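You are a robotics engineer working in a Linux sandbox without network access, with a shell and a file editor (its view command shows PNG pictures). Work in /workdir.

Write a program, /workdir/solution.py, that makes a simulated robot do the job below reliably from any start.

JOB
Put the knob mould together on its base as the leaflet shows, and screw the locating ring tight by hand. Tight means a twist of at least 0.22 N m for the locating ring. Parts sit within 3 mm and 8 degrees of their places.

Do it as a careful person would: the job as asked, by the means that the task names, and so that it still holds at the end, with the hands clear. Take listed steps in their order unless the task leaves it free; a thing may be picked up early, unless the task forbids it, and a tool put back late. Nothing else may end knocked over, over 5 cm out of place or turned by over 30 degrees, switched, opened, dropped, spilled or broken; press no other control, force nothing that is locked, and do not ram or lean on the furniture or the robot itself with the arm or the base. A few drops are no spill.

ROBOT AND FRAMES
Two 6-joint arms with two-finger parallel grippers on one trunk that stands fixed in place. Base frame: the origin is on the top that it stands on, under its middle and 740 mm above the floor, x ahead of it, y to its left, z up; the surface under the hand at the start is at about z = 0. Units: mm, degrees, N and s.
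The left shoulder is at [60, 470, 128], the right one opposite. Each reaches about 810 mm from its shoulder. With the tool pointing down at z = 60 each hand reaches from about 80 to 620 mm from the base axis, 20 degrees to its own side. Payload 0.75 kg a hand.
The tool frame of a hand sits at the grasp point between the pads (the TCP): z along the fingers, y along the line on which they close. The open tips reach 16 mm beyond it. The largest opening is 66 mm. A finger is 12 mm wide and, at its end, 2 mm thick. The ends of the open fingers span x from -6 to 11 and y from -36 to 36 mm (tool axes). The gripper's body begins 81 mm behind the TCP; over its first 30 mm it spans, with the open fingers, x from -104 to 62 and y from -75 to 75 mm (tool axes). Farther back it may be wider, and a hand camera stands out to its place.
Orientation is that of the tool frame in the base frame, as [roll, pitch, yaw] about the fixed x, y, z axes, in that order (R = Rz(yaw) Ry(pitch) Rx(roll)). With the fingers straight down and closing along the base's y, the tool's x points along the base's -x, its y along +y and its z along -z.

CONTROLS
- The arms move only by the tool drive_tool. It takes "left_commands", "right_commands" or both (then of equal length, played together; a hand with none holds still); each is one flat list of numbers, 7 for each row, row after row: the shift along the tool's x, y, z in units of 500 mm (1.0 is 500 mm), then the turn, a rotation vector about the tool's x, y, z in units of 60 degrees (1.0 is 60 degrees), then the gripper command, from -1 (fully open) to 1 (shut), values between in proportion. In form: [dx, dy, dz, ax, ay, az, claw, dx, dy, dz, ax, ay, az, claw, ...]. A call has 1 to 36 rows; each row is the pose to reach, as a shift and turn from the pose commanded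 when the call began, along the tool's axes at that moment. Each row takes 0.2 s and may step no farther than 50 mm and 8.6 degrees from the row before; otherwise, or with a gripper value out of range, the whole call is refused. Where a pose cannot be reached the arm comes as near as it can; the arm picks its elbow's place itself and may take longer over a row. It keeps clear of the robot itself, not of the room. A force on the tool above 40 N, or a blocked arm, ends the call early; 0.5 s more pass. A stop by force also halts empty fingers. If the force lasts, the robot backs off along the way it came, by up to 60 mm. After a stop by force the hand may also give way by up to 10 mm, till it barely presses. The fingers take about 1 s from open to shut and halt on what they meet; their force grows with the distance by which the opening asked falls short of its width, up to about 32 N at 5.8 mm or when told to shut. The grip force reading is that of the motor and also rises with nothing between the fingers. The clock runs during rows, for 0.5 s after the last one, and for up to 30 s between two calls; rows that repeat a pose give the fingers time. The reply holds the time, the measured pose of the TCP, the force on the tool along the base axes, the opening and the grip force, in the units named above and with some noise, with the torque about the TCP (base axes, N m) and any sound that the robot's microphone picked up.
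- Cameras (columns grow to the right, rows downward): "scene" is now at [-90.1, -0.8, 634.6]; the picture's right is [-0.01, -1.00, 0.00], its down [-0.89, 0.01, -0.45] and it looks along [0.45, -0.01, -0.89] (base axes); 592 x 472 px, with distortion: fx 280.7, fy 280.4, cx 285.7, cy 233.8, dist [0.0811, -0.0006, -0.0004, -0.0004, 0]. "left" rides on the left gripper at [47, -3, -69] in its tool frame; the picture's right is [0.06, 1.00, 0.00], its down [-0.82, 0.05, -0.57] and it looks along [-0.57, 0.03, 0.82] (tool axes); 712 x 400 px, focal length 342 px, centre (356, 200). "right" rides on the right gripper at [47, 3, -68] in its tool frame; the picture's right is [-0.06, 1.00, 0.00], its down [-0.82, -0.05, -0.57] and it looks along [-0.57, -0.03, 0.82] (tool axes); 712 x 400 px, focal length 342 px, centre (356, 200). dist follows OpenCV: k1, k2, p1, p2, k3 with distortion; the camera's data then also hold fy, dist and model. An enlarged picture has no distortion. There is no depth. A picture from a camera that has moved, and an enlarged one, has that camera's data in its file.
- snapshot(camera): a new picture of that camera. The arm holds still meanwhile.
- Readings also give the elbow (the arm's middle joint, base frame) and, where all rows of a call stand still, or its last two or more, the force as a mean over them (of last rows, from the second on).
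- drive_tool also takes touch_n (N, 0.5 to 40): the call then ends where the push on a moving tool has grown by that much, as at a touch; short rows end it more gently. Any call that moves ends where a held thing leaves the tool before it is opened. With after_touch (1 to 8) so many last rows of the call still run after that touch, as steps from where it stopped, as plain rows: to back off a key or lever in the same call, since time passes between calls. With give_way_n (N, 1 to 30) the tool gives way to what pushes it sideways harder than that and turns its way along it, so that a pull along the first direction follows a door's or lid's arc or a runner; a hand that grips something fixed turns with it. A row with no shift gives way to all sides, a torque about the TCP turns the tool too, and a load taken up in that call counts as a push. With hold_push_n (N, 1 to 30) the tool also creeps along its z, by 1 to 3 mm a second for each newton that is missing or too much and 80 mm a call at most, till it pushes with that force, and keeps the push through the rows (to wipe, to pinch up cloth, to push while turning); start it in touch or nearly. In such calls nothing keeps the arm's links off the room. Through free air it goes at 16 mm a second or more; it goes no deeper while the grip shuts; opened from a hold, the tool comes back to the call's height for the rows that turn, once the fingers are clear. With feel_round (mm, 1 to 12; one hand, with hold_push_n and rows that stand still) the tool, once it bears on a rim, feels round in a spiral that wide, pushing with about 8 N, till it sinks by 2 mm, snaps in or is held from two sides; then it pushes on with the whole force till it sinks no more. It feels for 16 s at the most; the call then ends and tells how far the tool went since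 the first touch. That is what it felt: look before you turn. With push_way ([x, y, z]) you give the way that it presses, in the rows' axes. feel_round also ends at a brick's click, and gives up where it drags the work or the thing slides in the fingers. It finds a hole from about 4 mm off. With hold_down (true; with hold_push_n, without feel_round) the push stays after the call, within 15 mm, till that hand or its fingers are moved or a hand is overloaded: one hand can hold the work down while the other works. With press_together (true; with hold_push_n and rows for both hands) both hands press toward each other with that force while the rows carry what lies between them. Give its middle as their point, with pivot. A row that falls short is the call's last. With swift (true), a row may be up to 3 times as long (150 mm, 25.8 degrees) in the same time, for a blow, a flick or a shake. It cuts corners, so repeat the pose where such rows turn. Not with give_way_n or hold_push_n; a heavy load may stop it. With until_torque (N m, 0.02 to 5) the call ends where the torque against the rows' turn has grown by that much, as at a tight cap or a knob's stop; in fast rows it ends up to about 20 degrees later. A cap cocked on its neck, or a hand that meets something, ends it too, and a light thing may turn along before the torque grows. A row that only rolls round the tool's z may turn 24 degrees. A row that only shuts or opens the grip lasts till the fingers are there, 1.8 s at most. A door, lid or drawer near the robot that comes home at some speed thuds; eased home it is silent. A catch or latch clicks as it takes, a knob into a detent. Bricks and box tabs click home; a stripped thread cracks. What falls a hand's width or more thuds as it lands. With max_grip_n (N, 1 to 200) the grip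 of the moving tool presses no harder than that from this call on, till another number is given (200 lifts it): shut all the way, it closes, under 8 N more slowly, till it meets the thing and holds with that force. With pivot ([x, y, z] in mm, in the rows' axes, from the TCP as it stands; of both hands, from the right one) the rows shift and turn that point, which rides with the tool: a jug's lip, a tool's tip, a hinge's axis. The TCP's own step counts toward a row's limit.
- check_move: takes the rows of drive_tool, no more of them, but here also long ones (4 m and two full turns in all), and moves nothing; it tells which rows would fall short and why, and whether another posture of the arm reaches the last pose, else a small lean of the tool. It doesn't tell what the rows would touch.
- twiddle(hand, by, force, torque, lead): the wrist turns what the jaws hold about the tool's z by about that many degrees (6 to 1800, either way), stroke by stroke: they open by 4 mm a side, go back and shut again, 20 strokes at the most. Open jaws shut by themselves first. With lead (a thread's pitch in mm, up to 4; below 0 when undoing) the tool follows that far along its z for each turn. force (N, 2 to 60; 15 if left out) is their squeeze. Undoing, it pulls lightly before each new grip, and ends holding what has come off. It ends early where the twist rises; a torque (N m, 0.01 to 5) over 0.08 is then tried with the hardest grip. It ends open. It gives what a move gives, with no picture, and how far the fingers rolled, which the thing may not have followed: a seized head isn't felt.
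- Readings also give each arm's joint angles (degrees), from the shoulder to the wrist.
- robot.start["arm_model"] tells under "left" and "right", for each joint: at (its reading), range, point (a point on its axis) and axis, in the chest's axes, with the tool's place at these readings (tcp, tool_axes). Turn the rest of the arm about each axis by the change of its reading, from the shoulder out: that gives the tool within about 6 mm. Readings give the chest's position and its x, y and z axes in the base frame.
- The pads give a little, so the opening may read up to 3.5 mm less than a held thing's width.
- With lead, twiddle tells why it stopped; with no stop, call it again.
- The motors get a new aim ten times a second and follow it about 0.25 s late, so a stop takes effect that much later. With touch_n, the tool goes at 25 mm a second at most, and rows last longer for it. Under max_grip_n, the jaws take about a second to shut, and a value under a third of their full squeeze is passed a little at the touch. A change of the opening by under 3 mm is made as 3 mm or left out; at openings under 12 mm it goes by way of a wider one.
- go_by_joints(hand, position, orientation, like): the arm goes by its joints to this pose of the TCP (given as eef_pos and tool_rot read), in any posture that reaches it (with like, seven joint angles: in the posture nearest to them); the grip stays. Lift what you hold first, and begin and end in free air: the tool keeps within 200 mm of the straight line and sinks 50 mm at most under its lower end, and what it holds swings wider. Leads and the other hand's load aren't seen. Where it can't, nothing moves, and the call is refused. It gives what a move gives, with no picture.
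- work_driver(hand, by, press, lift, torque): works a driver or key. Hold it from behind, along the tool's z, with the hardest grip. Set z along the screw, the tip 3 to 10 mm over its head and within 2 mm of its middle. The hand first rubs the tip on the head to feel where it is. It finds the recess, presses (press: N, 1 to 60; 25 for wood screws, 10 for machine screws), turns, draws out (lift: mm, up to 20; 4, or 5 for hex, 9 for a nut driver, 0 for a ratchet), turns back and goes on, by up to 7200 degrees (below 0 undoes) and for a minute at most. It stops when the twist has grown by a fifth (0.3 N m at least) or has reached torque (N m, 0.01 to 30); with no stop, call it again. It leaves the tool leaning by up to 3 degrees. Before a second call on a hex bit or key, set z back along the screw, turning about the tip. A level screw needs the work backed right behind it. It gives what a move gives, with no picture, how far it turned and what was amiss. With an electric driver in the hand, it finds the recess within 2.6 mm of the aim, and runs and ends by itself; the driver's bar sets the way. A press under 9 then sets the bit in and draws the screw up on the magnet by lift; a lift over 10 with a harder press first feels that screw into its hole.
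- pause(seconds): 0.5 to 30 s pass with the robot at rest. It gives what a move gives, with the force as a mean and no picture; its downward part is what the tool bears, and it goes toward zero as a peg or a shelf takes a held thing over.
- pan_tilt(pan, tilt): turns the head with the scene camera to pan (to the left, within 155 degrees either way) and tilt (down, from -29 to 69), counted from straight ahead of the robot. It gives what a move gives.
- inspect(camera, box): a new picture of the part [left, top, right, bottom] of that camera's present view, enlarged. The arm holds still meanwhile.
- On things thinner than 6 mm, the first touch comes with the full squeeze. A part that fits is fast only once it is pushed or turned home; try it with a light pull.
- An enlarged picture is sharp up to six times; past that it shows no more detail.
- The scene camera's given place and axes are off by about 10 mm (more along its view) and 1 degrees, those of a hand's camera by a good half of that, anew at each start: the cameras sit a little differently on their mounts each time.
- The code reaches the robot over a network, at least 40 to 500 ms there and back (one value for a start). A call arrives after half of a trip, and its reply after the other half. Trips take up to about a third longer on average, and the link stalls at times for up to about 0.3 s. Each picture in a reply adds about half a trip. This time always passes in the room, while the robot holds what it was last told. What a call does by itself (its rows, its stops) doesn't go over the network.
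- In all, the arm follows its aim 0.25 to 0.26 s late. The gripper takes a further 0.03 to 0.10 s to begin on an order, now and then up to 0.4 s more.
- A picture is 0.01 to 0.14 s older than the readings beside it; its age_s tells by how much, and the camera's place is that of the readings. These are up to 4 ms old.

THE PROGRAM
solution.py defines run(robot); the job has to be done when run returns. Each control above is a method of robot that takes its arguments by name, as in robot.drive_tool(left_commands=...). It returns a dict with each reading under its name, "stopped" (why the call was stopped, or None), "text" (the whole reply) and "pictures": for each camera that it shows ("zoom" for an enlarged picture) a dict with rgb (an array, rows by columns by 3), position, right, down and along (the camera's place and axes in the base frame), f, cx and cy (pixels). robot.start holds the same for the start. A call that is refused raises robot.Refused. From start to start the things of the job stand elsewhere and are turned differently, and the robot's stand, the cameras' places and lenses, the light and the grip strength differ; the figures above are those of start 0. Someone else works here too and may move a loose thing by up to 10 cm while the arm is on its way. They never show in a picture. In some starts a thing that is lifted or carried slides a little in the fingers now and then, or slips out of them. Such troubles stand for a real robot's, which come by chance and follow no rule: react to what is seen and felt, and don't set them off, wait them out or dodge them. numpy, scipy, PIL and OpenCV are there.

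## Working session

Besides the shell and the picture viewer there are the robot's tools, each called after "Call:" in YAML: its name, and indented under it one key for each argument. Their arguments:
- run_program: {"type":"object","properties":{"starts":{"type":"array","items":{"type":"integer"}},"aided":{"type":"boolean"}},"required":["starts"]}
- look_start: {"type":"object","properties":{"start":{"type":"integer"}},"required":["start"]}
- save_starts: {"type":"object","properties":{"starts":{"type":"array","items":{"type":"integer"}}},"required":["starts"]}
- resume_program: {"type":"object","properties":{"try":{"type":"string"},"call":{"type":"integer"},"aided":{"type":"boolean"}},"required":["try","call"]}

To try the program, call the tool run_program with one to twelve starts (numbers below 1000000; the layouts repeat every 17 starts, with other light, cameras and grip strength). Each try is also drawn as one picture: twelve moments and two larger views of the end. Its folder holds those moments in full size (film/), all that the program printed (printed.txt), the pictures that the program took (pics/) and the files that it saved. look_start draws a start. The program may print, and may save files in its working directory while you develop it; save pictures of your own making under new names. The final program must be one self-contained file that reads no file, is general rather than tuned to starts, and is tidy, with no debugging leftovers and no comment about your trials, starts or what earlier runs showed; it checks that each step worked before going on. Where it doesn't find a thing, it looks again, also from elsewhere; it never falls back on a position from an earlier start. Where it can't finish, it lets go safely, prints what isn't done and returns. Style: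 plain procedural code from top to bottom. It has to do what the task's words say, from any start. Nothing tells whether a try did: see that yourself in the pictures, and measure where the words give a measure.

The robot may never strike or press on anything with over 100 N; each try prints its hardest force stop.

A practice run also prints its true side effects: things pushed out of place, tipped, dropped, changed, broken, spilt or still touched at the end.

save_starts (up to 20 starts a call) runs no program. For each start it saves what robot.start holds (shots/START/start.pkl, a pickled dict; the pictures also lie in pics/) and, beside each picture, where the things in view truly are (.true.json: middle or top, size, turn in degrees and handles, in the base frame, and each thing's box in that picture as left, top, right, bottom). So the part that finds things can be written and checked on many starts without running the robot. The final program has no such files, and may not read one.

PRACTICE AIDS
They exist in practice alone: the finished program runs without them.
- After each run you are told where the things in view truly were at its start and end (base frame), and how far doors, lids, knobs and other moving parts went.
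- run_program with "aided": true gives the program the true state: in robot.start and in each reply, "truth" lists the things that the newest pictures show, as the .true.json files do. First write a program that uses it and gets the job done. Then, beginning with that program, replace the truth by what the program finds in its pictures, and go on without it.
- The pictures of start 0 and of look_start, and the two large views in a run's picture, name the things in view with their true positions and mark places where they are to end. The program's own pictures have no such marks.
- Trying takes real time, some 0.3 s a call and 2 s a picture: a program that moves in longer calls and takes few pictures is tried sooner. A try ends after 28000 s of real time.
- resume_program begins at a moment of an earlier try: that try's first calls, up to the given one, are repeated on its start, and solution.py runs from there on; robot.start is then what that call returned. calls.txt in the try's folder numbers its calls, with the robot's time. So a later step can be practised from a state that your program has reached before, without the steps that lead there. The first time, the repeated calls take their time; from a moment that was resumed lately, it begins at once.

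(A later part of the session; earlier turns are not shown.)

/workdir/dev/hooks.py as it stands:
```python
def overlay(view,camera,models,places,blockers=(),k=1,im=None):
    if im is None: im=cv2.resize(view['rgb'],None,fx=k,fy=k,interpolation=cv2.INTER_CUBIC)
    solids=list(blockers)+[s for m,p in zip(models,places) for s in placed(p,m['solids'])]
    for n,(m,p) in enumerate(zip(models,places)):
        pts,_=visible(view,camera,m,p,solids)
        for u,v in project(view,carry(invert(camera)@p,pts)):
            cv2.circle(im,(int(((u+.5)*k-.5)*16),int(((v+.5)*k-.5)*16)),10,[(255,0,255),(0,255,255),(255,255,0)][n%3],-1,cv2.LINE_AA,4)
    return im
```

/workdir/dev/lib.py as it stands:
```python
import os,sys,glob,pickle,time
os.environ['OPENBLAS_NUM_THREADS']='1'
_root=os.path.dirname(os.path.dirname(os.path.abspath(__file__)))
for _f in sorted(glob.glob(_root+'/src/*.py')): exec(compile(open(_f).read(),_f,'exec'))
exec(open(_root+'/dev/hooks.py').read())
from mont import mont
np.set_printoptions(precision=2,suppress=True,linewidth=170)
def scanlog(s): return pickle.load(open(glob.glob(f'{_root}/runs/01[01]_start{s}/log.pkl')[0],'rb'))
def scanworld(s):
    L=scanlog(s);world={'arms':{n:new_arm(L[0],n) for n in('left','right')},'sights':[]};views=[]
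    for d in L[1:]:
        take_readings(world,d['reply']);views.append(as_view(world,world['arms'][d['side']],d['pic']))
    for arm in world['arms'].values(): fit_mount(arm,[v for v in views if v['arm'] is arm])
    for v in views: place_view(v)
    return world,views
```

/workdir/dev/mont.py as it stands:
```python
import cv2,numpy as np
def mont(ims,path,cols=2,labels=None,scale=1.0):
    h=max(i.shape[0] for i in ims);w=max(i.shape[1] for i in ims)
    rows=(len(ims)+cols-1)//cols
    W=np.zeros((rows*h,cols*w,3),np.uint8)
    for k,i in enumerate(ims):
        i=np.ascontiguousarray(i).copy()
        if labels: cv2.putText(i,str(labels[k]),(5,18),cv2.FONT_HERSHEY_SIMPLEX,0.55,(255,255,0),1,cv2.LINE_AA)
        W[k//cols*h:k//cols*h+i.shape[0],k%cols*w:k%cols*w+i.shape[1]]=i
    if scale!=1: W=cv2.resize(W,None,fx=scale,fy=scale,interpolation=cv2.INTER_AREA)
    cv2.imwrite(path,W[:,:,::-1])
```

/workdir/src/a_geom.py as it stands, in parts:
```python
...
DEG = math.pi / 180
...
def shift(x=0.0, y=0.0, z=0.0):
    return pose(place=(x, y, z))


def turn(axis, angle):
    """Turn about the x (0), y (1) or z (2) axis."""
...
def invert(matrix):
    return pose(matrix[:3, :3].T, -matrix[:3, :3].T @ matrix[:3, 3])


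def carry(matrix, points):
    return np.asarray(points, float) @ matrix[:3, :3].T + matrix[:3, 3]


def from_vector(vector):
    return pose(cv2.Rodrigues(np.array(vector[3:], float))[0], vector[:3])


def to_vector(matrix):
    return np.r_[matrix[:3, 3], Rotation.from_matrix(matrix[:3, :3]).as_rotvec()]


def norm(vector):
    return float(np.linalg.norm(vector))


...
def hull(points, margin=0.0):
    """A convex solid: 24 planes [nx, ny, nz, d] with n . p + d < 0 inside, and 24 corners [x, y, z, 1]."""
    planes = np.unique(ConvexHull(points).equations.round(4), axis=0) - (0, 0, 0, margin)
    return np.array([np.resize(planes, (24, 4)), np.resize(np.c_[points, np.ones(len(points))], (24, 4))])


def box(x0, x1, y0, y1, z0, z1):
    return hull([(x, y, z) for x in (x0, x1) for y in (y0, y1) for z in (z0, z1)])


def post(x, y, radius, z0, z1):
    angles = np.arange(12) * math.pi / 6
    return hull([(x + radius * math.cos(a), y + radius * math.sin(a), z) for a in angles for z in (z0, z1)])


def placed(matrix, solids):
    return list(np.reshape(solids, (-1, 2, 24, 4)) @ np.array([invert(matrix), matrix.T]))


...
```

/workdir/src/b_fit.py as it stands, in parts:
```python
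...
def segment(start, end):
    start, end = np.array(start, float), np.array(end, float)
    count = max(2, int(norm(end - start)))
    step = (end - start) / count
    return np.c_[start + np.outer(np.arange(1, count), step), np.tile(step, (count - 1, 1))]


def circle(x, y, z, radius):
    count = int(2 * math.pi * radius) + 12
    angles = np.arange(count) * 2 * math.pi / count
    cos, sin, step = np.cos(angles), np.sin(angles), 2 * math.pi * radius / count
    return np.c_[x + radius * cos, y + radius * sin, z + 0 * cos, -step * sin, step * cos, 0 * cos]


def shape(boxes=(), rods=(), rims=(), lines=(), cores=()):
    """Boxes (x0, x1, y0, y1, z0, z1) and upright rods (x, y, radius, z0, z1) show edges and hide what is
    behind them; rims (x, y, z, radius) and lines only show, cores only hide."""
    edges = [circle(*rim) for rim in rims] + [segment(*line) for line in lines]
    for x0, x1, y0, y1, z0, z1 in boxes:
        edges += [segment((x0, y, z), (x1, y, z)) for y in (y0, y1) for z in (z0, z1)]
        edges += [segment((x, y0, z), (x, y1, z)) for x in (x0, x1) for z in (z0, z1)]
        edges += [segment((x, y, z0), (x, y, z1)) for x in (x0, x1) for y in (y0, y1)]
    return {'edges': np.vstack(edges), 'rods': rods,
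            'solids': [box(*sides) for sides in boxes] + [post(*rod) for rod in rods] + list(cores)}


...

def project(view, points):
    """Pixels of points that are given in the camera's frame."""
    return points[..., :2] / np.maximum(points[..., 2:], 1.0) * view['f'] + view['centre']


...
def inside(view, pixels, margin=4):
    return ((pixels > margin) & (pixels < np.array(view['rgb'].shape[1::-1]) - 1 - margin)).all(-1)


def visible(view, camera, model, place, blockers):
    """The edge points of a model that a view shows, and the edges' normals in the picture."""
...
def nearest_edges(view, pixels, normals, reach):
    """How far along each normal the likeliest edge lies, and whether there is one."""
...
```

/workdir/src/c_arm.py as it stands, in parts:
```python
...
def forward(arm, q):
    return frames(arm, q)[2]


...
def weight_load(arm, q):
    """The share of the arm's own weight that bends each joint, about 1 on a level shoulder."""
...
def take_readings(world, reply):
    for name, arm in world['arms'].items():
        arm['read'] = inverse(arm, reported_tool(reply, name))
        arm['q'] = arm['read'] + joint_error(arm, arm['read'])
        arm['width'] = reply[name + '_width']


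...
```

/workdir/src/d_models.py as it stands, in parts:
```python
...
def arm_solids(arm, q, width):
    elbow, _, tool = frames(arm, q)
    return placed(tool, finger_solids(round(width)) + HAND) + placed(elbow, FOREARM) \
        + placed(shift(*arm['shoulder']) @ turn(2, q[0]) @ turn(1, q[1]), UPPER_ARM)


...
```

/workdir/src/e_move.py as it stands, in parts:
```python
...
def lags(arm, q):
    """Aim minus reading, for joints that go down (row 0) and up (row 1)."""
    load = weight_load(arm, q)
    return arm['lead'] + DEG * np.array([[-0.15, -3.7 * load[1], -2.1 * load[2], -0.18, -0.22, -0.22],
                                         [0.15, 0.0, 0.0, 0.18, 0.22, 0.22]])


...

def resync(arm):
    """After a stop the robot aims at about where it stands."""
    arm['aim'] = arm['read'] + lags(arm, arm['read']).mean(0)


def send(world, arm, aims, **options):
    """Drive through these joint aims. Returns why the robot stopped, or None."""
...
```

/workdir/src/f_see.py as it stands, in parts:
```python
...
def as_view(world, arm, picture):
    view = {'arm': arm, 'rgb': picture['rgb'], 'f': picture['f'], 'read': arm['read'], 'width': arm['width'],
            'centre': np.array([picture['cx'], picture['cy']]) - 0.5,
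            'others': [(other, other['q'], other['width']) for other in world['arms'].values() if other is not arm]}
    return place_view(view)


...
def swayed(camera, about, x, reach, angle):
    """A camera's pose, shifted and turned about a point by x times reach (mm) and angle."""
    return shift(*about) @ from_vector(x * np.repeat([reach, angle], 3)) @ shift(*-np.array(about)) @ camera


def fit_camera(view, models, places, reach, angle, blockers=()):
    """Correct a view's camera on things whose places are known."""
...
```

Call:
run_program:
  starts: [0,4,7]
  aided: true

```text
start 0: the program ran to its end; ended at 566 s after 374 calls; force stops 0; side effects: none; picture: runs/012_start0/film.png
truly, at the start (base frame, mm): ejector plate middle [193.0, 216.0, 7.0], turned 9.0 degrees; core plate middle [106.0, 329.0, 9.0], turned -161.0 degrees; cavity plate middle [382.0, 236.0, 14.0], turned -90.0 degrees; ejector pin middle [305.0, -155.0, 34.0], turned -90.0 degrees; guide pillar middle [305.0, -305.0, 37.0], turned -90.0 degrees; return spring middle [385.0, -171.0, 10.0], turned 83.0 degrees; core insert middle [233.0, 149.0, 10.0], turned -77.0 degrees; ejector pin middle [305.0, -205.0, 34.0], turned -90.0 degrees; guide pillar middle [305.0, -355.0, 37.0], turned -90.0 degrees; return spring middle [245.0, -460.0, 10.0], turned -128.0 degrees; core insert middle [323.0, -69.0, 10.0], turned -75.0 degrees; sprue bush middle [138.0, -226.0, 18.0], turned -146.0 degrees; locating ring middle [384.0, -82.0, 10.0], turned -32.0 degrees; mould base middle [240.0, 10.0, 24.0], turned -90.0 degrees; mould leaflet middle [553.0, -38.0, 133.0], turned -98.0 degrees
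truly, at the end (base frame, mm): ejector plate middle [193.0, 216.0, 7.0], turned 9.0 degrees; core plate middle [106.0, 329.0, 9.0], turned -161.0 degrees; cavity plate middle [382.0, 236.0, 14.0], turned -90.0 degrees; ejector pin middle [305.0, -155.0, 34.0], turned -90.0 degrees; guide pillar middle [305.0, -305.0, 37.0], turned -90.0 degrees; return spring middle [385.0, -171.0, 10.0], turned 83.0 degrees; core insert middle [233.0, 149.0, 10.0], turned -77.0 degrees; ejector pin middle [305.0, -205.0, 34.0], turned -90.0 degrees; guide pillar middle [305.0, -355.0, 37.0], turned -90.0 degrees; return spring middle [245.0, -460.0, 10.0], turned -128.0 degrees; core insert middle [323.0, -69.0, 10.0], turned -75.0 degrees; sprue bush middle [138.0, -226.0, 18.0], turned -146.0 degrees; locating ring middle [384.0, -82.0, 10.0], turned -32.0 degrees; red test plug middle [222.0, 636.0, 6.0], turned 0.0 degrees; brown test plug middle [270.0, 636.0, 6.0], turned 0.0 degrees; blue test plug middle [174.0, 636.0, 6.0], turned 0.0 degrees
-0.16]
   settle [-1.04  1.4  -1.52] [ 0.22  0.22 -0.14]
   settle [ 0.76 -0.34 -0.54] [0.11 0.06 0.12]
   settle [-0.46  0.12 -1.67] [0.36 0.4  0.24]
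   settle [-0.51  0.45 -0.86] [ 0.27  0.13 -0.06]
SETTLE left [-65. -54.  50.   9.  97.  73.]
   settle [-0.08 -4.99 -1.26] [0. 0. 0.]
   settle [-0.98 -0.3  -1.35] [ 0.06  0.2  -0.13]
   settle [-0.02  1.16 -0.41] [ 0.32 -0.11 -0.14]
   settle [0.87 0.57 0.27] [ 0.11 -0.29  0.11]
   settle [ 0.69 -0.02  1.97] [-0.24 -0.34  0.15]
   settle [-0.37 -0.02  1.91] [-0.17 -0.   -0.2 ]
   settle [-0.03  0.59 -0.8 ] [ 0.13 -0.15  0.34]
SETTLE left [-48. -70.  99. -39.  51.  84.]
   settle [-0.38 -1.04  4.22] [0. 0. 0.]
   settle [ 1.46 -1.72  3.61] [-0.52 -0.46  0.  ]
   settle [-0.37 -0.1   1.28] [-0.23  0.24 -0.16]
   settle [-0.81 -0.59  0.25] [-0.02  0.18  0.04]
   settle [-0.26  0.48 -0.75] [ 0.13  0.02 -0.  ]
   settle [-0.51  0.49 -1.05] [0.21 0.18 0.09]
   settle [-0.65 -0.45 -0.91] [-0.15  0.13 -0.09]
SETTLE right [ 71. -63.  74.  -3.  69.  13.]
   settle [ 2.36 -3.36 -2.02] [0. 0. 0.]
   settle [-1.72 -0.37 -2.54] [-0.3  -0.07 -0.04]
   settle [-1.35  0.53  3.08] [ 0.3   0.14 -0.32]
   settle [-0.62 -0.71 -1.23] [-0.23  0.02  0.09]
   settle [0.42 0.97 1.08] [ 0.3  -0.08  0.23]
   settle [1.31 1.09 3.09] [ 0.53 -0.1   0.25]
   settle [-0.07 -0.9  -1.41] [-0.07  0.27  0.05]
SETTLE right [ 49. -58.  77.  23.  68. -88.]
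   settle [ 3.33 -2.36 -4.22] [0. 0. 0.]
   settle [ 0.26 -0.82 -0.7 ] [-0.06  0.21 -0.22]
   settle [-1.1   0.9   0.77] [0.31 0.24 0.12]
   settle [-0.03  0.99  0.98] [ 0.25 -0.03 -0.16]
   settle [ 0.03 -0.31  1.81] [-0.17 -0.12  0.32]
   settle [ 0.99 -0.13 -0.79] [ 0.15  0.12 -0.09]
   settle [ 0.16 -0.75 -2.03] [ 0.05  0.41 -0.08]
SETTLE right [ 79. -70.  91. -14.  53.  42.]
   settle [ 3.32 -2.3  -4.69] [0. 0. 0.]
   settle [-1.65  1.14  0.01] [ 0.19  0.05 -0.12]
   settle [1.63 0.49 1.25] [-0.02 -0.83 -0.01]
   settle [-0.18  0.59  1.13] [-0.01 -0.4   0.41]
   settle [-0.21 -0.59  1.71] [-0.15 -0.39  0.38]
   settle [-0.4  -0.05  0.42] [ 0.19 -0.08 -0.05]
   settle [ 0.23 -1.15 -0.9 ] [-0.09 -0.07 -0.43]
SETTLE right [ 74. -36.  21. -11. 112. -57.]
   settle [-10.85   0.17  -6.47] [0. 0. 0.]
   settle [ 0.85 -0.84 -4.42] [-0.5   0.24 -0.06]
   settle [ 0.56 -0.25  7.46] [ 0.83 -0.24 -0.27]
   settle [-0.36 -1.74 -3.86] [-0.24  0.06  0.09]
   settle [-0.36 -0.62 -7.99] [-0.66  0.13  0.12]
   settle [-0.73 -0.11 -3.59] [-0.64  0.26 -0.07]
   settle [ 0.86 -1.55  1.81] [-0.1   0.05  0.14]

start 4: the program ran to its end; ended at 601 s after 379 calls; force stops 0; side effects: none; picture: runs/012_start4/film.png
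truly, at the start (base frame, mm): ejector plate middle [159.0, 209.0, 7.0], turned 105.0 degrees; core plate middle [429.0, 166.0, 9.0], turned -91.0 degrees; cavity plate middle [464.0, 345.0, 14.0], turned -134.0 degrees; ejector pin middle [355.0, -155.0, 34.0], turned -90.0 degrees; guide pillar middle [355.0, -305.0, 37.0], turned -90.0 degrees; return spring middle [337.0, -409.0, 10.0], turned -169.0 degrees; core insert middle [194.0, 6.0, 10.0], turned 169.0 degrees; ejector pin middle [355.0, -205.0, 34.0], turned -90.0 degrees; guide pillar middle [355.0, -355.0, 37.0], turned -90.0 degrees; return spring middle [284.0, -302.0, 10.0], turned -1.0 degrees; core insert middle [366.0, -65.0, 10.0], turned -176.0 degrees; sprue bush middle [418.0, -177.0, 18.0], turned 146.0 degrees; locating ring middle [269.0, -247.0, 10.0], turned -143.0 degrees; mould base middle [290.0, 10.0, 24.0], turned -90.0 degrees; mould leaflet middle [575.0, -24.0, 133.0], turned -92.0 degrees; hot end leaflet middle [638.0, -610.0, 133.0], turned -90.0 degrees
truly, at the end (base frame, mm): ejector plate middle [159.0, 209.0, 7.0], turned 105.0 degrees; core plate middle [429.0, 166.0, 9.0], turned -91.0 degrees; cavity plate middle [464.0, 345.0, 14.0], turned -134.0 degrees; ejector pin middle [355.0, -155.0, 34.0], turned -90.0 degrees; guide pillar middle [355.0, -305.0, 37.0], turned -90.0 degrees; return spring middle [337.0, -409.0, 10.0], turned -169.0 degrees; core insert middle [194.0, 6.0, 10.0], turned 169.0 degrees; ejector pin middle [355.0, -205.0, 34.0], turned -90.0 degrees; guide pillar middle [355.0, -355.0, 37.0], turned -90.0 degrees; return spring middle [284.0, -302.0, 10.0], turned -1.0 degrees; core insert middle [366.0, -65.0, 10.0], turned -176.0 degrees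; sprue bush middle [418.0, -177.0, 18.0], turned 146.0 degrees; locating ring middle [269.0, -247.0, 10.0], turned -143.0 degrees; blue test plug middle [224.0, 636.0, 6.0], turned 0.0 degrees; red test plug middle [272.0, 636.0, 6.0], turned 0.0 degrees; brown test plug middle [320.0, 636.0, 6.0], turned 0.0 degrees
.37] [0. 0. 0.]
   settle [ 0.04 -0.71  1.28] [-0.22  0.02 -0.12]
   settle [-0.11 -0.3   0.12] [-0.09  0.04  0.02]
   settle [ 0.11  0.56 -1.38] [0.12 0.01 0.05]
   settle [ 0.25  0.15 -0.08] [0.13 0.01 0.25]
   settle [ 0.29 -0.75  1.42] [-0.16 -0.08  0.25]
   settle [ 0.16 -0.1   1.17] [-0.04 -0.07  0.18]
SETTLE left [-32. -57.  76. -31.  76. 104.]
   settle [ 1.02  4.9  -1.19] [0. 0. 0.]
   settle [-1.08  0.41 -0.22] [-0.15  0.13 -0.21]
   settle [ 0.25 -0.32 -0.56] [-0.18 -0.06 -0.01]
   settle [-0.31 -0.31 -0.36] [-0.01  0.14 -0.26]
   settle [ 0.26 -0.18 -0.91] [0.26 0.3  0.39]
   settle [ 0.05 -0.74 -1.16] [-0.07  0.07 -0.21]
   settle [ 0.27 -0.05 -1.74] [ 0.15  0.02 -0.16]
SETTLE left [-44. -69.  95. -37.  52.  80.]
   settle [-0.38 -1.04  4.22] [0. 0. 0.]
   settle [-0.32 -0.02 -0.03] [-0.13 -0.06 -0.12]
   settle [-0.45  0.41 -0.79] [-0.03 -0.09  0.08]
   settle [ 0.07  0.76 -1.44] [0.13 0.05 0.37]
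   settle [ 0.65  0.21 -0.88] [-0.03 -0.09  0.08]
   settle [ 0.54 -0.56  0.82] [-0.24 -0.03 -0.22]
   settle [ 0.39 -0.54  0.72] [-0.12  0.3   0.15]
SETTLE right [ 67. -56.  66.  -3.  69.  14.]
   settle [ 2.36 -3.36 -2.02] [0. 0. 0.]
   settle [-0.05 -0.43 -3.56] [-0.5   0.05  0.14]
   settle [0.23 1.96 3.27] [ 0.63 -0.21 -0.34]
   settle [-0.16 -0.82 -1.66] [-0.3   0.27 -0.  ]
   settle [-0.62 -0.25  1.06] [-0.   -0.01  0.2 ]
   settle [-0.06 -0.75  1.07] [ 0.01 -0.29  0.16]
   settle [-0.38 -0.15  1.08] [ 0.21 -0.22 -0.1 ]
SETTLE right [ 64. -43.  37.  -1.  97. -52.]
   settle [-4.7   0.64 -8.55] [0. 0. 0.]
   settle [ 1.04 -0.07 -1.36] [-0.12  0.07 -0.1 ]
   settle [ 0.48 -0.1   0.54] [ 0.    0.01 -0.1 ]
   settle [-1.66 -0.35  0.35] [-0.1   0.29 -0.11]
   settle [-0.77 -0.8   0.66] [-0.18 -0.06 -0.2 ]
   settle [-0.71 -0.66  0.34] [ 0.08 -0.17  0.4 ]
   settle [-0.23 -0.07  2.12] [ 0.24 -0.33  0.11]
SETTLE right [ 73. -62.  83. -14.  53.  41.]
   settle [ 3.32 -2.3  -4.69] [0. 0. 0.]
   settle [-0.79  0.79 -1.72] [-0.06  0.08  0.1 ]
   settle [-0.29 -0.36  0.02] [ 0.05 -0.1  -0.  ]
   settle [-0.11  0.61  0.85] [ 0.37 -0.25  0.07]
   settle [0.25 0.22 0.77] [ 0.42 -0.34 -0.03]
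   settle [ 0.59 -0.54  0.58] [ 0.26 -0.44  0.1 ]
   settle [-0.24  1.15  0.45] [ 0.66 -0.19  0.07]
SETTLE right [ 65. -42.  41.   1.  97.   6.]
   settle [ 0.67  2.19 -4.26] [0. 0. 0.]
   settle [-1.12 -2.09  1.48] [ 0. -0. -0.]
   settle [-1.57 -2.46 -0.45] [-0.54  0.27 -0.09]
   settle [-0.32  0.   -0.94] [ 0. -0. -0.]
   settle [ 0.21 -0.02 -1.14] [-0.06 -0.08 -0.09]

start 7: the program ran to its end; ended at 529 s after 382 calls; force stops 1, the hardest at 46 N; side effects: none; picture: runs/012_start7/film.png
truly, at the start (base frame, mm): ejector plate middle [143.0, 299.0, 7.0], turned -75.0 degrees; core plate middle [253.0, 241.0, 9.0], turned -94.0 degrees; cavity plate middle [429.0, 341.0, 14.0], turned 160.0 degrees; ejector pin middle [305.0, -155.0, 34.0], turned -90.0 degrees; guide pillar middle [305.0, -305.0, 37.0], turned -90.0 degrees; return spring middle [30.0, 78.0, 10.0], turned 142.0 degrees; core insert middle [148.0, -247.0, 10.0], turned -34.0 degrees; ejector pin middle [305.0, -205.0, 34.0], turned -90.0 degrees; guide pillar middle [305.0, -355.0, 37.0], turned -90.0 degrees; return spring middle [328.0, -56.0, 10.0], turned -156.0 degrees; core insert middle [385.0, -413.0, 10.0], turned -71.0 degrees; sprue bush middle [244.0, -313.0, 18.0], turned -21.0 degrees; locating ring middle [407.0, -336.0, 10.0], turned 144.0 degrees; mould base middle [240.0, 10.0, 24.0], turned -90.0 degrees; mould leaflet middle [539.0, -9.0, 133.0], turned -91.0 degrees; hot end leaflet middle [588.0, -610.0, 133.0], turned -90.0 degrees
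truly, at the end (base frame, mm): ejector plate middle [143.0, 299.0, 7.0], turned -75.0 degrees; core plate middle [253.0, 241.0, 9.0], turned -94.0 degrees; cavity plate middle [429.0, 341.0, 14.0], turned 160.0 degrees; ejector pin middle [305.0, -155.0, 34.0], turned -90.0 degrees; guide pillar middle [305.0, -305.0, 37.0], turned -85.0 degrees; return spring middle [30.0, 78.0, 10.0], turned 142.0 degrees; core insert middle [148.0, -247.0, 10.0], turned -34.0 degrees; ejector pin middle [305.0, -205.0, 34.0], turned -90.0 degrees; guide pillar middle [305.0, -355.0, 37.0], turned -86.0 degrees; return spring middle [328.0, -56.0, 10.0], turned -156.0 degrees; core insert middle [385.0, -413.0, 10.0], turned -71.0 degrees; sprue bush middle [244.0, -313.0, 18.0], turned -21.0 degrees; locating ring middle [407.0, -336.0, 10.0], turned 144.0 degrees; red test plug middle [222.0, 636.0, 6.0], turned 0.0 degrees; brown test plug middle [270.0, 636.0, 6.0], turned 0.0 degrees; blue test plug middle [174.0, 636.0, 6.0], turned 0.0 degrees
-1.62  1.11] [0. 0. 0.]
   settle [ 0.48  1.53 -3.77] [-0.34 -0.14 -0.02]
   settle [-0.88  0.45  1.58] [-0.01  0.09 -0.02]
   settle [-0.26  0.07  1.35] [-0.03 -0.13 -0.02]
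   settle [ 1.17 -1.14 -2.47] [-0.19  0.25 -0.09]
   settle [-0.57 -0.48  1.08] [ 0.31  0.1  -0.16]
   settle [-0.17  1.23  3.21] [ 0.87 -0.01 -0.01]
SETTLE right [ 74. -59.  52.  -2.  92.  25.]
   settle [ 8.55 -3.6  -1.56] [0. 0. 0.]
   settle [ 0.64 -1.04  1.3 ] [-0.08 -0.15  0.24]
   settle [-1.24 -1.05 -1.14] [-0.25  0.04 -0.15]
   settle [-0.69  0.38 -1.5 ] [-0.06 -0.16  0.17]
   settle [-0.58  0.67 -1.45] [-0.06 -0.02  0.17]
   settle [0.23 0.97 1.56] [ 0.13 -0.08  0.35]
   settle [0.42 0.5  1.55] [ 0.22 -0.01  0.07]
SETTLE right [  60.  -38.   21.    5.  109. -112.]
   settle [5.27 1.97 0.64] [0. 0. 0.]
   settle [ 0.78 -0.72  2.48] [ 0.13  0.03 -0.38]
   settle [-0.04 -0.62  0.38] [ 0.02  0.14 -0.03]
   settle [-0.7   0.7  -0.03] [ 0.25  0.09 -0.43]
   settle [-0.33 -0.79  0.25] [-0.04 -0.16  0.4 ]
   settle [ 0.17 -0.41  2.38] [ 0.24 -0.51 -0.04]
   settle [ 0.44  0.03 -3.3 ] [-0.46  0.21  0.01]
SETTLE right [ 71. -47.  47.   1.  96.   6.]
   settle [ 0.67  2.19 -4.26] [0. 0. 0.]
   settle [ 0.61 -0.99 -0.79] [-0.   -0.22  0.02]
   settle [-0.09  0.49 -0.86] [ 0.39 -0.09  0.11]
   settle [ 0.34  0.23 -1.02] [ 0.41 -0.32 -0.05]
   settle [-0.46 -0.7  -0.74] [ 0.2  -0.1  -0.28]
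   settle [-0.02  0.36 -0.61] [ 0.48 -0.36  0.26]
   settle [ 0.11 -0.09 -0.39] [ 0.36 -0.4   0.06]
STOP clock: 491.9
left_eef_pos: [234.2, 359.3, 307.1]
left_tool_rot: [179.4, 1.1, 150.7]
left_ft_force: [-0.2, 0.0, 0.3]
left_ft_torque: [0.06, 0.09, 0.01]
left_width: 66.0
left_gripper_force: 0.0
left_joint angles: [33.1, -27.3, 0.0, 100.9, -0.7, 105.4, 3.5]
left_elbow: [-11.1, 515.9, 421.9]
right_eef_pos: [287.9, -392.6, 82.0]
right_tool_rot: [-172.3, 31.0, 149.2]
right_ft_force: [3.8, 3.9, 5.3]
right_ft_torque: [0.33, -0.24, 0.12]
right_width: 59.1
right_gripper_force: 0.0
right_joint angles: [44.7, -15.4, 0.0, 142.6, -37.9, 59.2, 99.4]
right_elbow: [43.9, -486.0, 433.0]
right joints allow a turn about the tool's z of: [70.0, -270.0]
chest position: [0.0, -0.0, 127.9]
chest axes: [[1.0, 0.0001, 0.0001], [-0.0001, 1.0, -0.0001], [-0.0001, 0.0001, 1.0]]
head pan, tilt: [-2.5, 65.4]
stops so far: 1, the hardest at 46 N
stopped in row 15 (right hand): the force on the tool passed its limit at 46 N (the readings are from after the stop); the commanded pose is now the measured one
the right arm met something
```

```bash
cd /workdir/dev && cat > t13.py <<'E'
from lib import *
W=[pickle.load(open(f'../runs/012_start{s}/log.pkl','rb'))[0] for s in (0,4,7)]
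TR=[(240,10),(290,10),(240,10)]
print([[sum(x['arm'] is a for x in w['sights']) for a in w['arms'].values()] for w in W])
def solve(feat,ng,fixbase=False,label='',extra=False,pergive=False):
    def res(x,raw=False):
        g=x[:ng];ex=x[ng:ng+9]*extra;k=ng+9;out=[];R=[]
        for w,tr in zip(W,TR):
            B=shift(tr[0]+x[k]*(not fixbase),tr[1]+x[k+1]*(not fixbase))@turn(2,x[k+2]*DEG*(not fixbase));k+=3
            for a in w['arms'].values():
                o=x[k:k+6];m=x[k+6:k+12];sc=x[k+12];k+=13
                a2=dict(a,upper=a['upper']+ex[0],fore=a['fore']+ex[1],hand=a['hand']+ex[2],shoulder=a['shoulder']+[0,0,ex[3]])
                out.append(m/np.array([.3,.3,.3,.1,.1,.1]));out.append([sc/0.3])
                for s in w['sights']:
                    if s['arm'] is not a: continue
                    q=s['read']+(o+feat(a,s['read'],g)*(1+sc*pergive))*DEG
                    C=forward(a2,q)@from_vector(np.r_[ex[4:6],0,ex[6:9]*DEG])@a['mount']@from_vector(m*[1,1,1,DEG,DEG,DEG])
                    v=to_vector(invert(B)@C@s['base']);R.append(v);out.append(v/np.hypot(s['spread'],np.repeat([.4,.1*DEG],3)))
        return np.array(R) if raw else np.r_[np.concatenate(out),x*1e-2]
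    r=least_squares(res,np.zeros(ng+9+3*29),loss='soft_l1',f_scale=1.5,max_nfev=12);R=res(r.x,True);x=r.x
    print(label,'cost',round(r.cost),'mad',1.48*np.median(abs(R),0)/[1,1,1,DEG,DEG,DEG],'g',x[:ng],'ex',x[ng:ng+9] if extra else '','base',[x[ng+9+29*i:][:3] for i in range(3)])
    if pergive: print('  scale',[x[ng+9+29*i+3+13*j+12].round(2) for i in range(3) for j in range(2)])
    return x
solve(lambda a,q,g:0*q,0,label='none')
solve(lambda a,q,g:g*weight_load(a,q),6,label='lin')
solve(lambda a,q,g:g*weight_load(a,q),6,label='lin+ex',extra=True,pergive=True)
solve(lambda a,q,g:g[:6]*weight_load(a,q)+g[6:]*np.tanh(weight_load(a,q)/0.005),12,label='lin+sign',extra=True)
E
time python t13.py
```

```text
[[25, 20], [24, 24], [20, 20]]
none cost 693 mad [0.47 0.57 0.73 0.26 0.44 0.09] g [] ex  base [array([-1.76, -1.02, -0.18]), array([-2.03, -0.19, -0.11]), array([-1.85, -0.78,  0.4 ])]
lin cost 691 mad [0.47 0.57 0.67 0.28 0.43 0.09] g [ 0.   -0.14  0.08 -0.73 -0.13 -0.  ] ex  base [array([-1.52, -1.  , -0.17]), array([-1.79, -0.19, -0.12]), array([-1.64, -0.79,  0.4 ])]
lin+ex cost 652 mad [0.46 0.56 0.76 0.25 0.41 0.1 ] g [ 0.   -0.01  0.28 -0.49 -0.24  0.  ] ex [ 0.11  0.69 -0.25  1.16 -0.58 -0.03 -0.03 -0.24 -1.78] base [array([-1.15, -1.01, -0.13]), array([-1.4 , -0.15, -0.07]), array([-1.37, -0.76,  0.44])]
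  scale [np.float64(-0.04), np.float64(-0.04), np.float64(0.01), np.float64(-0.02), np.float64(0.06), np.float64(0.02)]
lin+sign cost 672 mad [0.52 0.56 0.79 0.24 0.39 0.1 ] g [ 0.   -0.06  0.39 -0.13 -0.17 -0.   -0.    0.17 -0.27 -0.03 -0.01  0.  ] ex [ 0.12  0.57 -0.48  0.92 -0.5  -0.03 -0.03 -0.24 -1.77] base [array([-0.91, -0.88, -0.1 ]), array([-1.12, -0.19, -0.1 ]), array([-1.07, -0.66,  0.46])]
real	1m48.624s
user	1m48.329s
sys	0m0.138s
```

```bash
cd /workdir && python - <<'E'
s=open('src/b_fit.py').read()
i=s.index('def shape(');j=s.index('def project(')
s=s[:i]+'''def shape(boxes=(), rods=(), rims=(), lines=(), bars=(), cores=()):
    """Boxes (x0, x1, y0, y1, z0, z1) and upright rods (x, y, radius, z0, z1) show edges and hide what is
    behind them. Rims (x, y, z, radius), lines and round bars (start, end, radius) only show; cores only hide."""
    edges = [circle(*rim) for rim in rims] + [segment(*line) for line in lines]
    for x0, x1, y0, y1, z0, z1 in boxes:
        edges += [segment((x0, y, z), (x1, y, z)) for y in (y0, y1) for z in (z0, z1)]
        edges += [segment((x, y0, z), (x, y1, z)) for x in (x0, x1) for z in (z0, z1)]
        edges += [segment((x, y, z0), (x, y, z1)) for x in (x0, x1) for y in (y0, y1)]
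    bars = list(bars) + [((x, y, z0), (x, y, z1), radius) for x, y, radius, z0, z1 in rods]
    return {'edges': np.vstack(edges), 'bars': [(segment(start, end), radius) for start, end, radius in bars],
            'solids': [box(*sides) for sides in boxes] + [post(*rod) for rod in rods] + list(cores)}


def outline(model, eye):
    """Points on the edges of a model, each with the step to the next one."""
    edges = [model['edges']]
    for axis, radius in model['bars']:
        along, toward = axis[0, 3:] / norm(axis[0, 3:]), eye - axis[0, :3]
        toward = toward - along * (toward @ along)
        near = min(1.0, radius / max(norm(toward), 1e-6))
        toward = toward * near
        for side in (1, -1):
            offset = toward * near + side * math.sqrt(1 - near ** 2) * np.cross(along, toward)
            edges.append(axis + np.r_[offset, 0, 0, 0])
    return np.vstack(edges)


'''+s[j:]
open('src/b_fit.py','w').write(s)
s=open('src/e_move.py').read()
s=s.replace('''def resync(arm):
    """After a stop the robot aims at about where it stands."""
    arm['aim'] = arm['read'] + lags(arm, arm['read']).mean(0)


''','').replace("resync(arm)","arm['aim'] = arm['read']")
open('src/e_move.py','w').write(s)
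E
cd dev && cat > dimfit.py <<'E'
from lib import *
def dimfit(items,make,par,free,reaches=(3,2,1.5),sig=(2,0.01),verbose=True,dsig=1.0):
    """items: list of dict(view,camera,place); each camera is free by sig; dims shared"""
    par=dict(par);n=len(free)
    for reach in reaches:
        S=[];m0=make(**par);mk=[make(**{**par,f:par[f]+1e-3}) for f in free]
        for it in items:
            v=it['view'];cam=it['camera'];pl=it['place'];rel=invert(cam)@pl;eye=invert(rel)[:3,3]
            pts,nrm=visible(v,cam,m0,pl,placed(pl,m0['solids'])+it.get('block',[]))
            if len(pts)<8: continue
            o0=outline(m0,eye)[:,:3];idx=[int(np.argmin(abs(o0-p).sum(1))) for p in pts]
            px=project(v,carry(rel,pts));J=[]
            for m in mk:
                o=outline(m,eye)[:,:3]
                if len(o)!=len(o0): raise Exception('count')
                J.append(((project(v,carry(rel,o[idx]))-px)*nrm).sum(1)/1e-3)
            for u in np.eye(6): J.append(((project(v,carry(invert(swayed(cam,pl[:3,3],u*1e-3,*sig))@pl,pts))-px)*nrm).sum(1)/1e-3)
            nz=0.3+0.06*v['f']/rel[2,3];g,met=nearest_edges(v,px,nrm,reach+nz);S.append((it,np.array(J).T,g,met,nz))
        N=n+6*len(S);x=np.zeros(N)
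        for k in range(8):
            H=np.eye(N);H[:n,:n]/=dsig**2;b=np.zeros(N);ok=[]
            for i,(it,J,g,met,nz) in enumerate(S):
                ix=np.r_[:n,n+6*i:n+6*i+6];r=(g-J@x[ix])/max(1.5*nz,reach*.4);w=met/(1+r*r)**2/nz**2
                H[np.ix_(ix,ix)]+=(J.T*w)@J;b[ix]+=(J.T*w)@g;ok.append(np.mean(met&(abs(r)<1.3)))
            x=np.linalg.solve(H,b)
        for f,d in zip(free,x): par[f]+=d
        for i,s in enumerate(S): s[0]['camera']=swayed(s[0]['camera'],s[0]['place'][:3,3],x[n+6*i:n+6*i+6],*sig)
    if verbose: print({f:round(float(par[f]),2) for f in free},'support',np.round(np.mean(ok),2),len(S))
    return par
# fixed sample counts so that dims can be varied
import lib
_seg=lib.segment
def fseg(start,end):
    start,end=np.array(start,float),np.array(end,float);count=40;step=(end-start)/count
    return np.c_[start+np.outer(np.arange(1,count),step),np.tile(step,(count-1,1))]
def fcirc(x,y,z,radius):
    count=48;a=np.arange(count)*2*math.pi/count;c,s,st=np.cos(a),np.sin(a),2*math.pi*radius/count
    return np.c_[x+radius*c,y+radius*s,z+0*c,-st*s,st*c,0*c]
def fixed_counts(): lib.segment=fseg;lib.circle=fcirc
E
cat > t14.py <<'E'
from dimfit import *
fixed_counts()
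def make(X=45,Y=100,H=14,r=2,rb=2,bx=27,b0=48,b1=80,bh=48,hr=7.3,ph=34,hy=64,z0=0):
    bars=[];
    for z,q in((H-r,r),(z0+rb,rb)):
        for s in(1,-1): bars+=[((s*(X-q),-Y+q,z),(s*(X-q),Y-q,z),q),((-X+q,s*(Y-q),z),(X-q,s*(Y-q),z),q)]
    core=hull([(a*(X-i),b*(Y-i),z) for a in(1,-1) for b in(1,-1) for z,i in((0,rb),(rb,0),(H-r,0),(H,r))])
    return shape(boxes=[(-bx,bx,b0,b1,H,bh),(-bx,bx,-b1,-b0,H,bh)],rods=[(0,0,5,H,ph-2)],rims=[(0,hy,bh,hr),(0,-hy,bh,hr),(0,0,ph,3)],bars=bars,cores=[core])
items=[]
for s in(0,4,7):
    w,views,extra,parts=pickle.load(open(f'../runs/012_start{s}/log.pkl','rb'))
    for v in extra[::2]:
        sg=[x for x in w['sights'] if (x['read']==v['read']).all()]
        if sg: items.append(dict(view=v,camera=invert(sg[0]['base']),place=np.eye(4)))
p=dict(X=45,Y=100,H=14,r=2,rb=2,bx=27,b0=48,b1=80,bh=48,hr=7.3,ph=34,hy=64,z0=0)
p=dimfit(items,make,p,['X','Y','H','r','rb','bx','b0','b1','hr','ph','z0'],reaches=(2,1.5,1.5,1))
L=pickle.load(open('../runs/003_start0/log.pkl','rb'))
im=L[4]['pictures']['zoom']['rgb'];im2=L[27]['pictures']['zoom']['rgb']
mont([L[i]['pictures']['zoom']['rgb'] for i in (4,7,9,27)],'/tmp/a.png',2,scale=1.2)
E
python t14.py
```

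```text
{'X': 44.34, 'Y': 99.18, 'H': 14.01, 'r': 2.07, 'rb': -1.69, 'bx': 27.04, 'b0': 47.89, 'b1': 79.98, 'hr': 7.08, 'ph': 33.98, 'z0': 0.97} support 0.75 32
```

View /tmp/a.png

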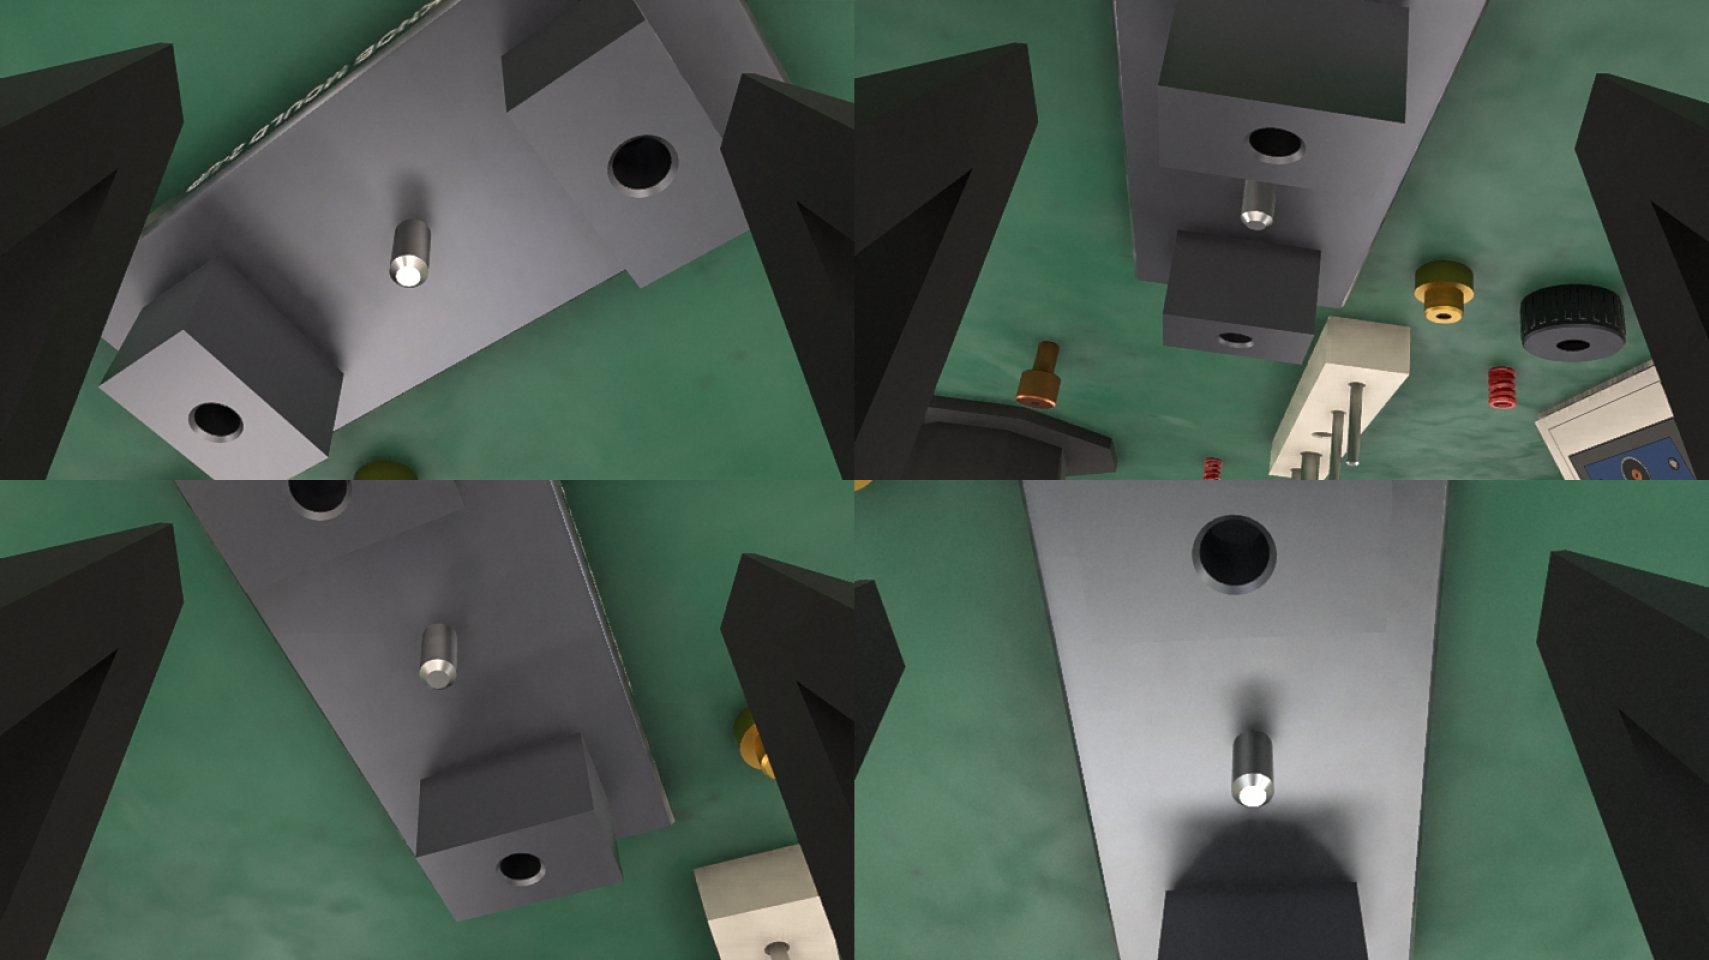

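```bash
cd /workdir/dev && cat > t14.py <<'E'
from dimfit import *
fixed_counts()
def loop(x,y,z): 
    P=[(x,y,z),(-x,y,z),(-x,-y,z),(x,-y,z)];return list(zip(P,P[1:]+P))
def make(X=45,Y=100,H=14,c=1.5,cz=1.5,z0=0,bx=27,b0=48,b1=80,bh=48,hr=7.3,ir=6.3,iz=47,ph=34,hy=64,pr=5,pt=3,pz=32):
    core=hull([(a*(X-i),b*(Y-i),z) for a in(1,-1) for b in(1,-1) for z,i in((0,0),(H-cz,0),(H,c))])
    m=shape(boxes=[(-bx,bx,b0,b1,H,bh),(-bx,bx,-b1,-b0,H,bh)],rods=[(0,0,pr,H,pz)],rims=[(0,hy,bh,hr),(0,-hy,bh,hr),(0,hy,iz,ir),(0,-hy,iz,ir),(0,0,ph,pt),(0,0,pz,pr),(0,0,H,pr)],lines=loop(X,Y,z0)+loop(X,Y,H-cz)+loop(X-c,Y-c,H),cores=[core])
    m['solids'][:2]=[box(-bx,bx,b0,b1,H,46.9),box(-bx,bx,-b1,-b0,H,46.9)]
    return m
w=pickle.load(open(f'../runs/012_start0/log.pkl','rb'))[0]
L=pickle.load(open('../runs/003_start0/log.pkl','rb'));items=[]
for d in L:
    if d['tag'][0] in'bB' and d['tag'][1].isdigit():
        arm=w['arms']['left' if d['tag'][0]=='b' else 'right'];take_readings(w,d)
        v=as_view(w,arm,d['pictures']['zoom']);f=fit_camera(v,[make()],[w['base']['pose']],2.5,0.01)
        items.append(dict(view=v,camera=f['camera'],place=w['base']['pose']))
p=dict(X=45,Y=100,H=14,c=1.5,cz=1.5,z0=0,bx=27,b0=48,b1=80,bh=48,hr=7.3,ir=6.3,iz=47,ph=34,hy=64,pr=5,pt=3,pz=32)
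for k in range(2): p=dimfit(items,make,p,[k for k in p if k not in('bh','hy')],reaches=(2,1.5,1.5,1))
ims=[]
for it in items[2:16:4]:
    v=it['view'];im=overlay(v,it['camera'],[make(**p)],[it['place']],k=3)
    best=None
    for P in [(45,100,7),(-45,100,7),(45,-100,7),(-45,-100,7),(45,50,7),(-45,50,7),(45,-50,7),(-45,-50,7)]:
        u=project(v,carry(invert(it['camera'])@it['place'],P))
        if inside(v,u,30) and v['clear'][int(u[1])//4,int(u[0])//4]: best=u;break
    c=np.clip(((best if best is not None else np.array([356,200]))*3).astype(int),(400,250),(712*3-400,950));ims.append(im[c[1]-250:c[1]+250,c[0]-400:c[0]+400])
mont(ims,'/tmp/a.png',2)
E
python t14.py
```

```text
{'X': 45.02, 'Y': 100.05, 'H': 14.01, 'c': 1.47, 'cz': 1.65, 'z0': 1.44, 'bx': 27.03, 'b0': 47.96, 'b1': 80.07, 'hr': 7.31, 'ir': 6.04, 'iz': 46.69, 'ph': 34.05, 'pr': 5.0, 'pt': 3.0, 'pz': 31.88} support 0.82 16
{'X': 45.03, 'Y': 100.05, 'H': 14.01, 'c': 1.48, 'cz': 1.64, 'z0': 1.46, 'bx': 27.03, 'b0': 47.96, 'b1': 80.07, 'hr': 7.31, 'ir': 6.04, 'iz': 46.69, 'ph': 34.05, 'pr': 5.0, 'pt': 3.01, 'pz': 31.89} support 0.82 16
```

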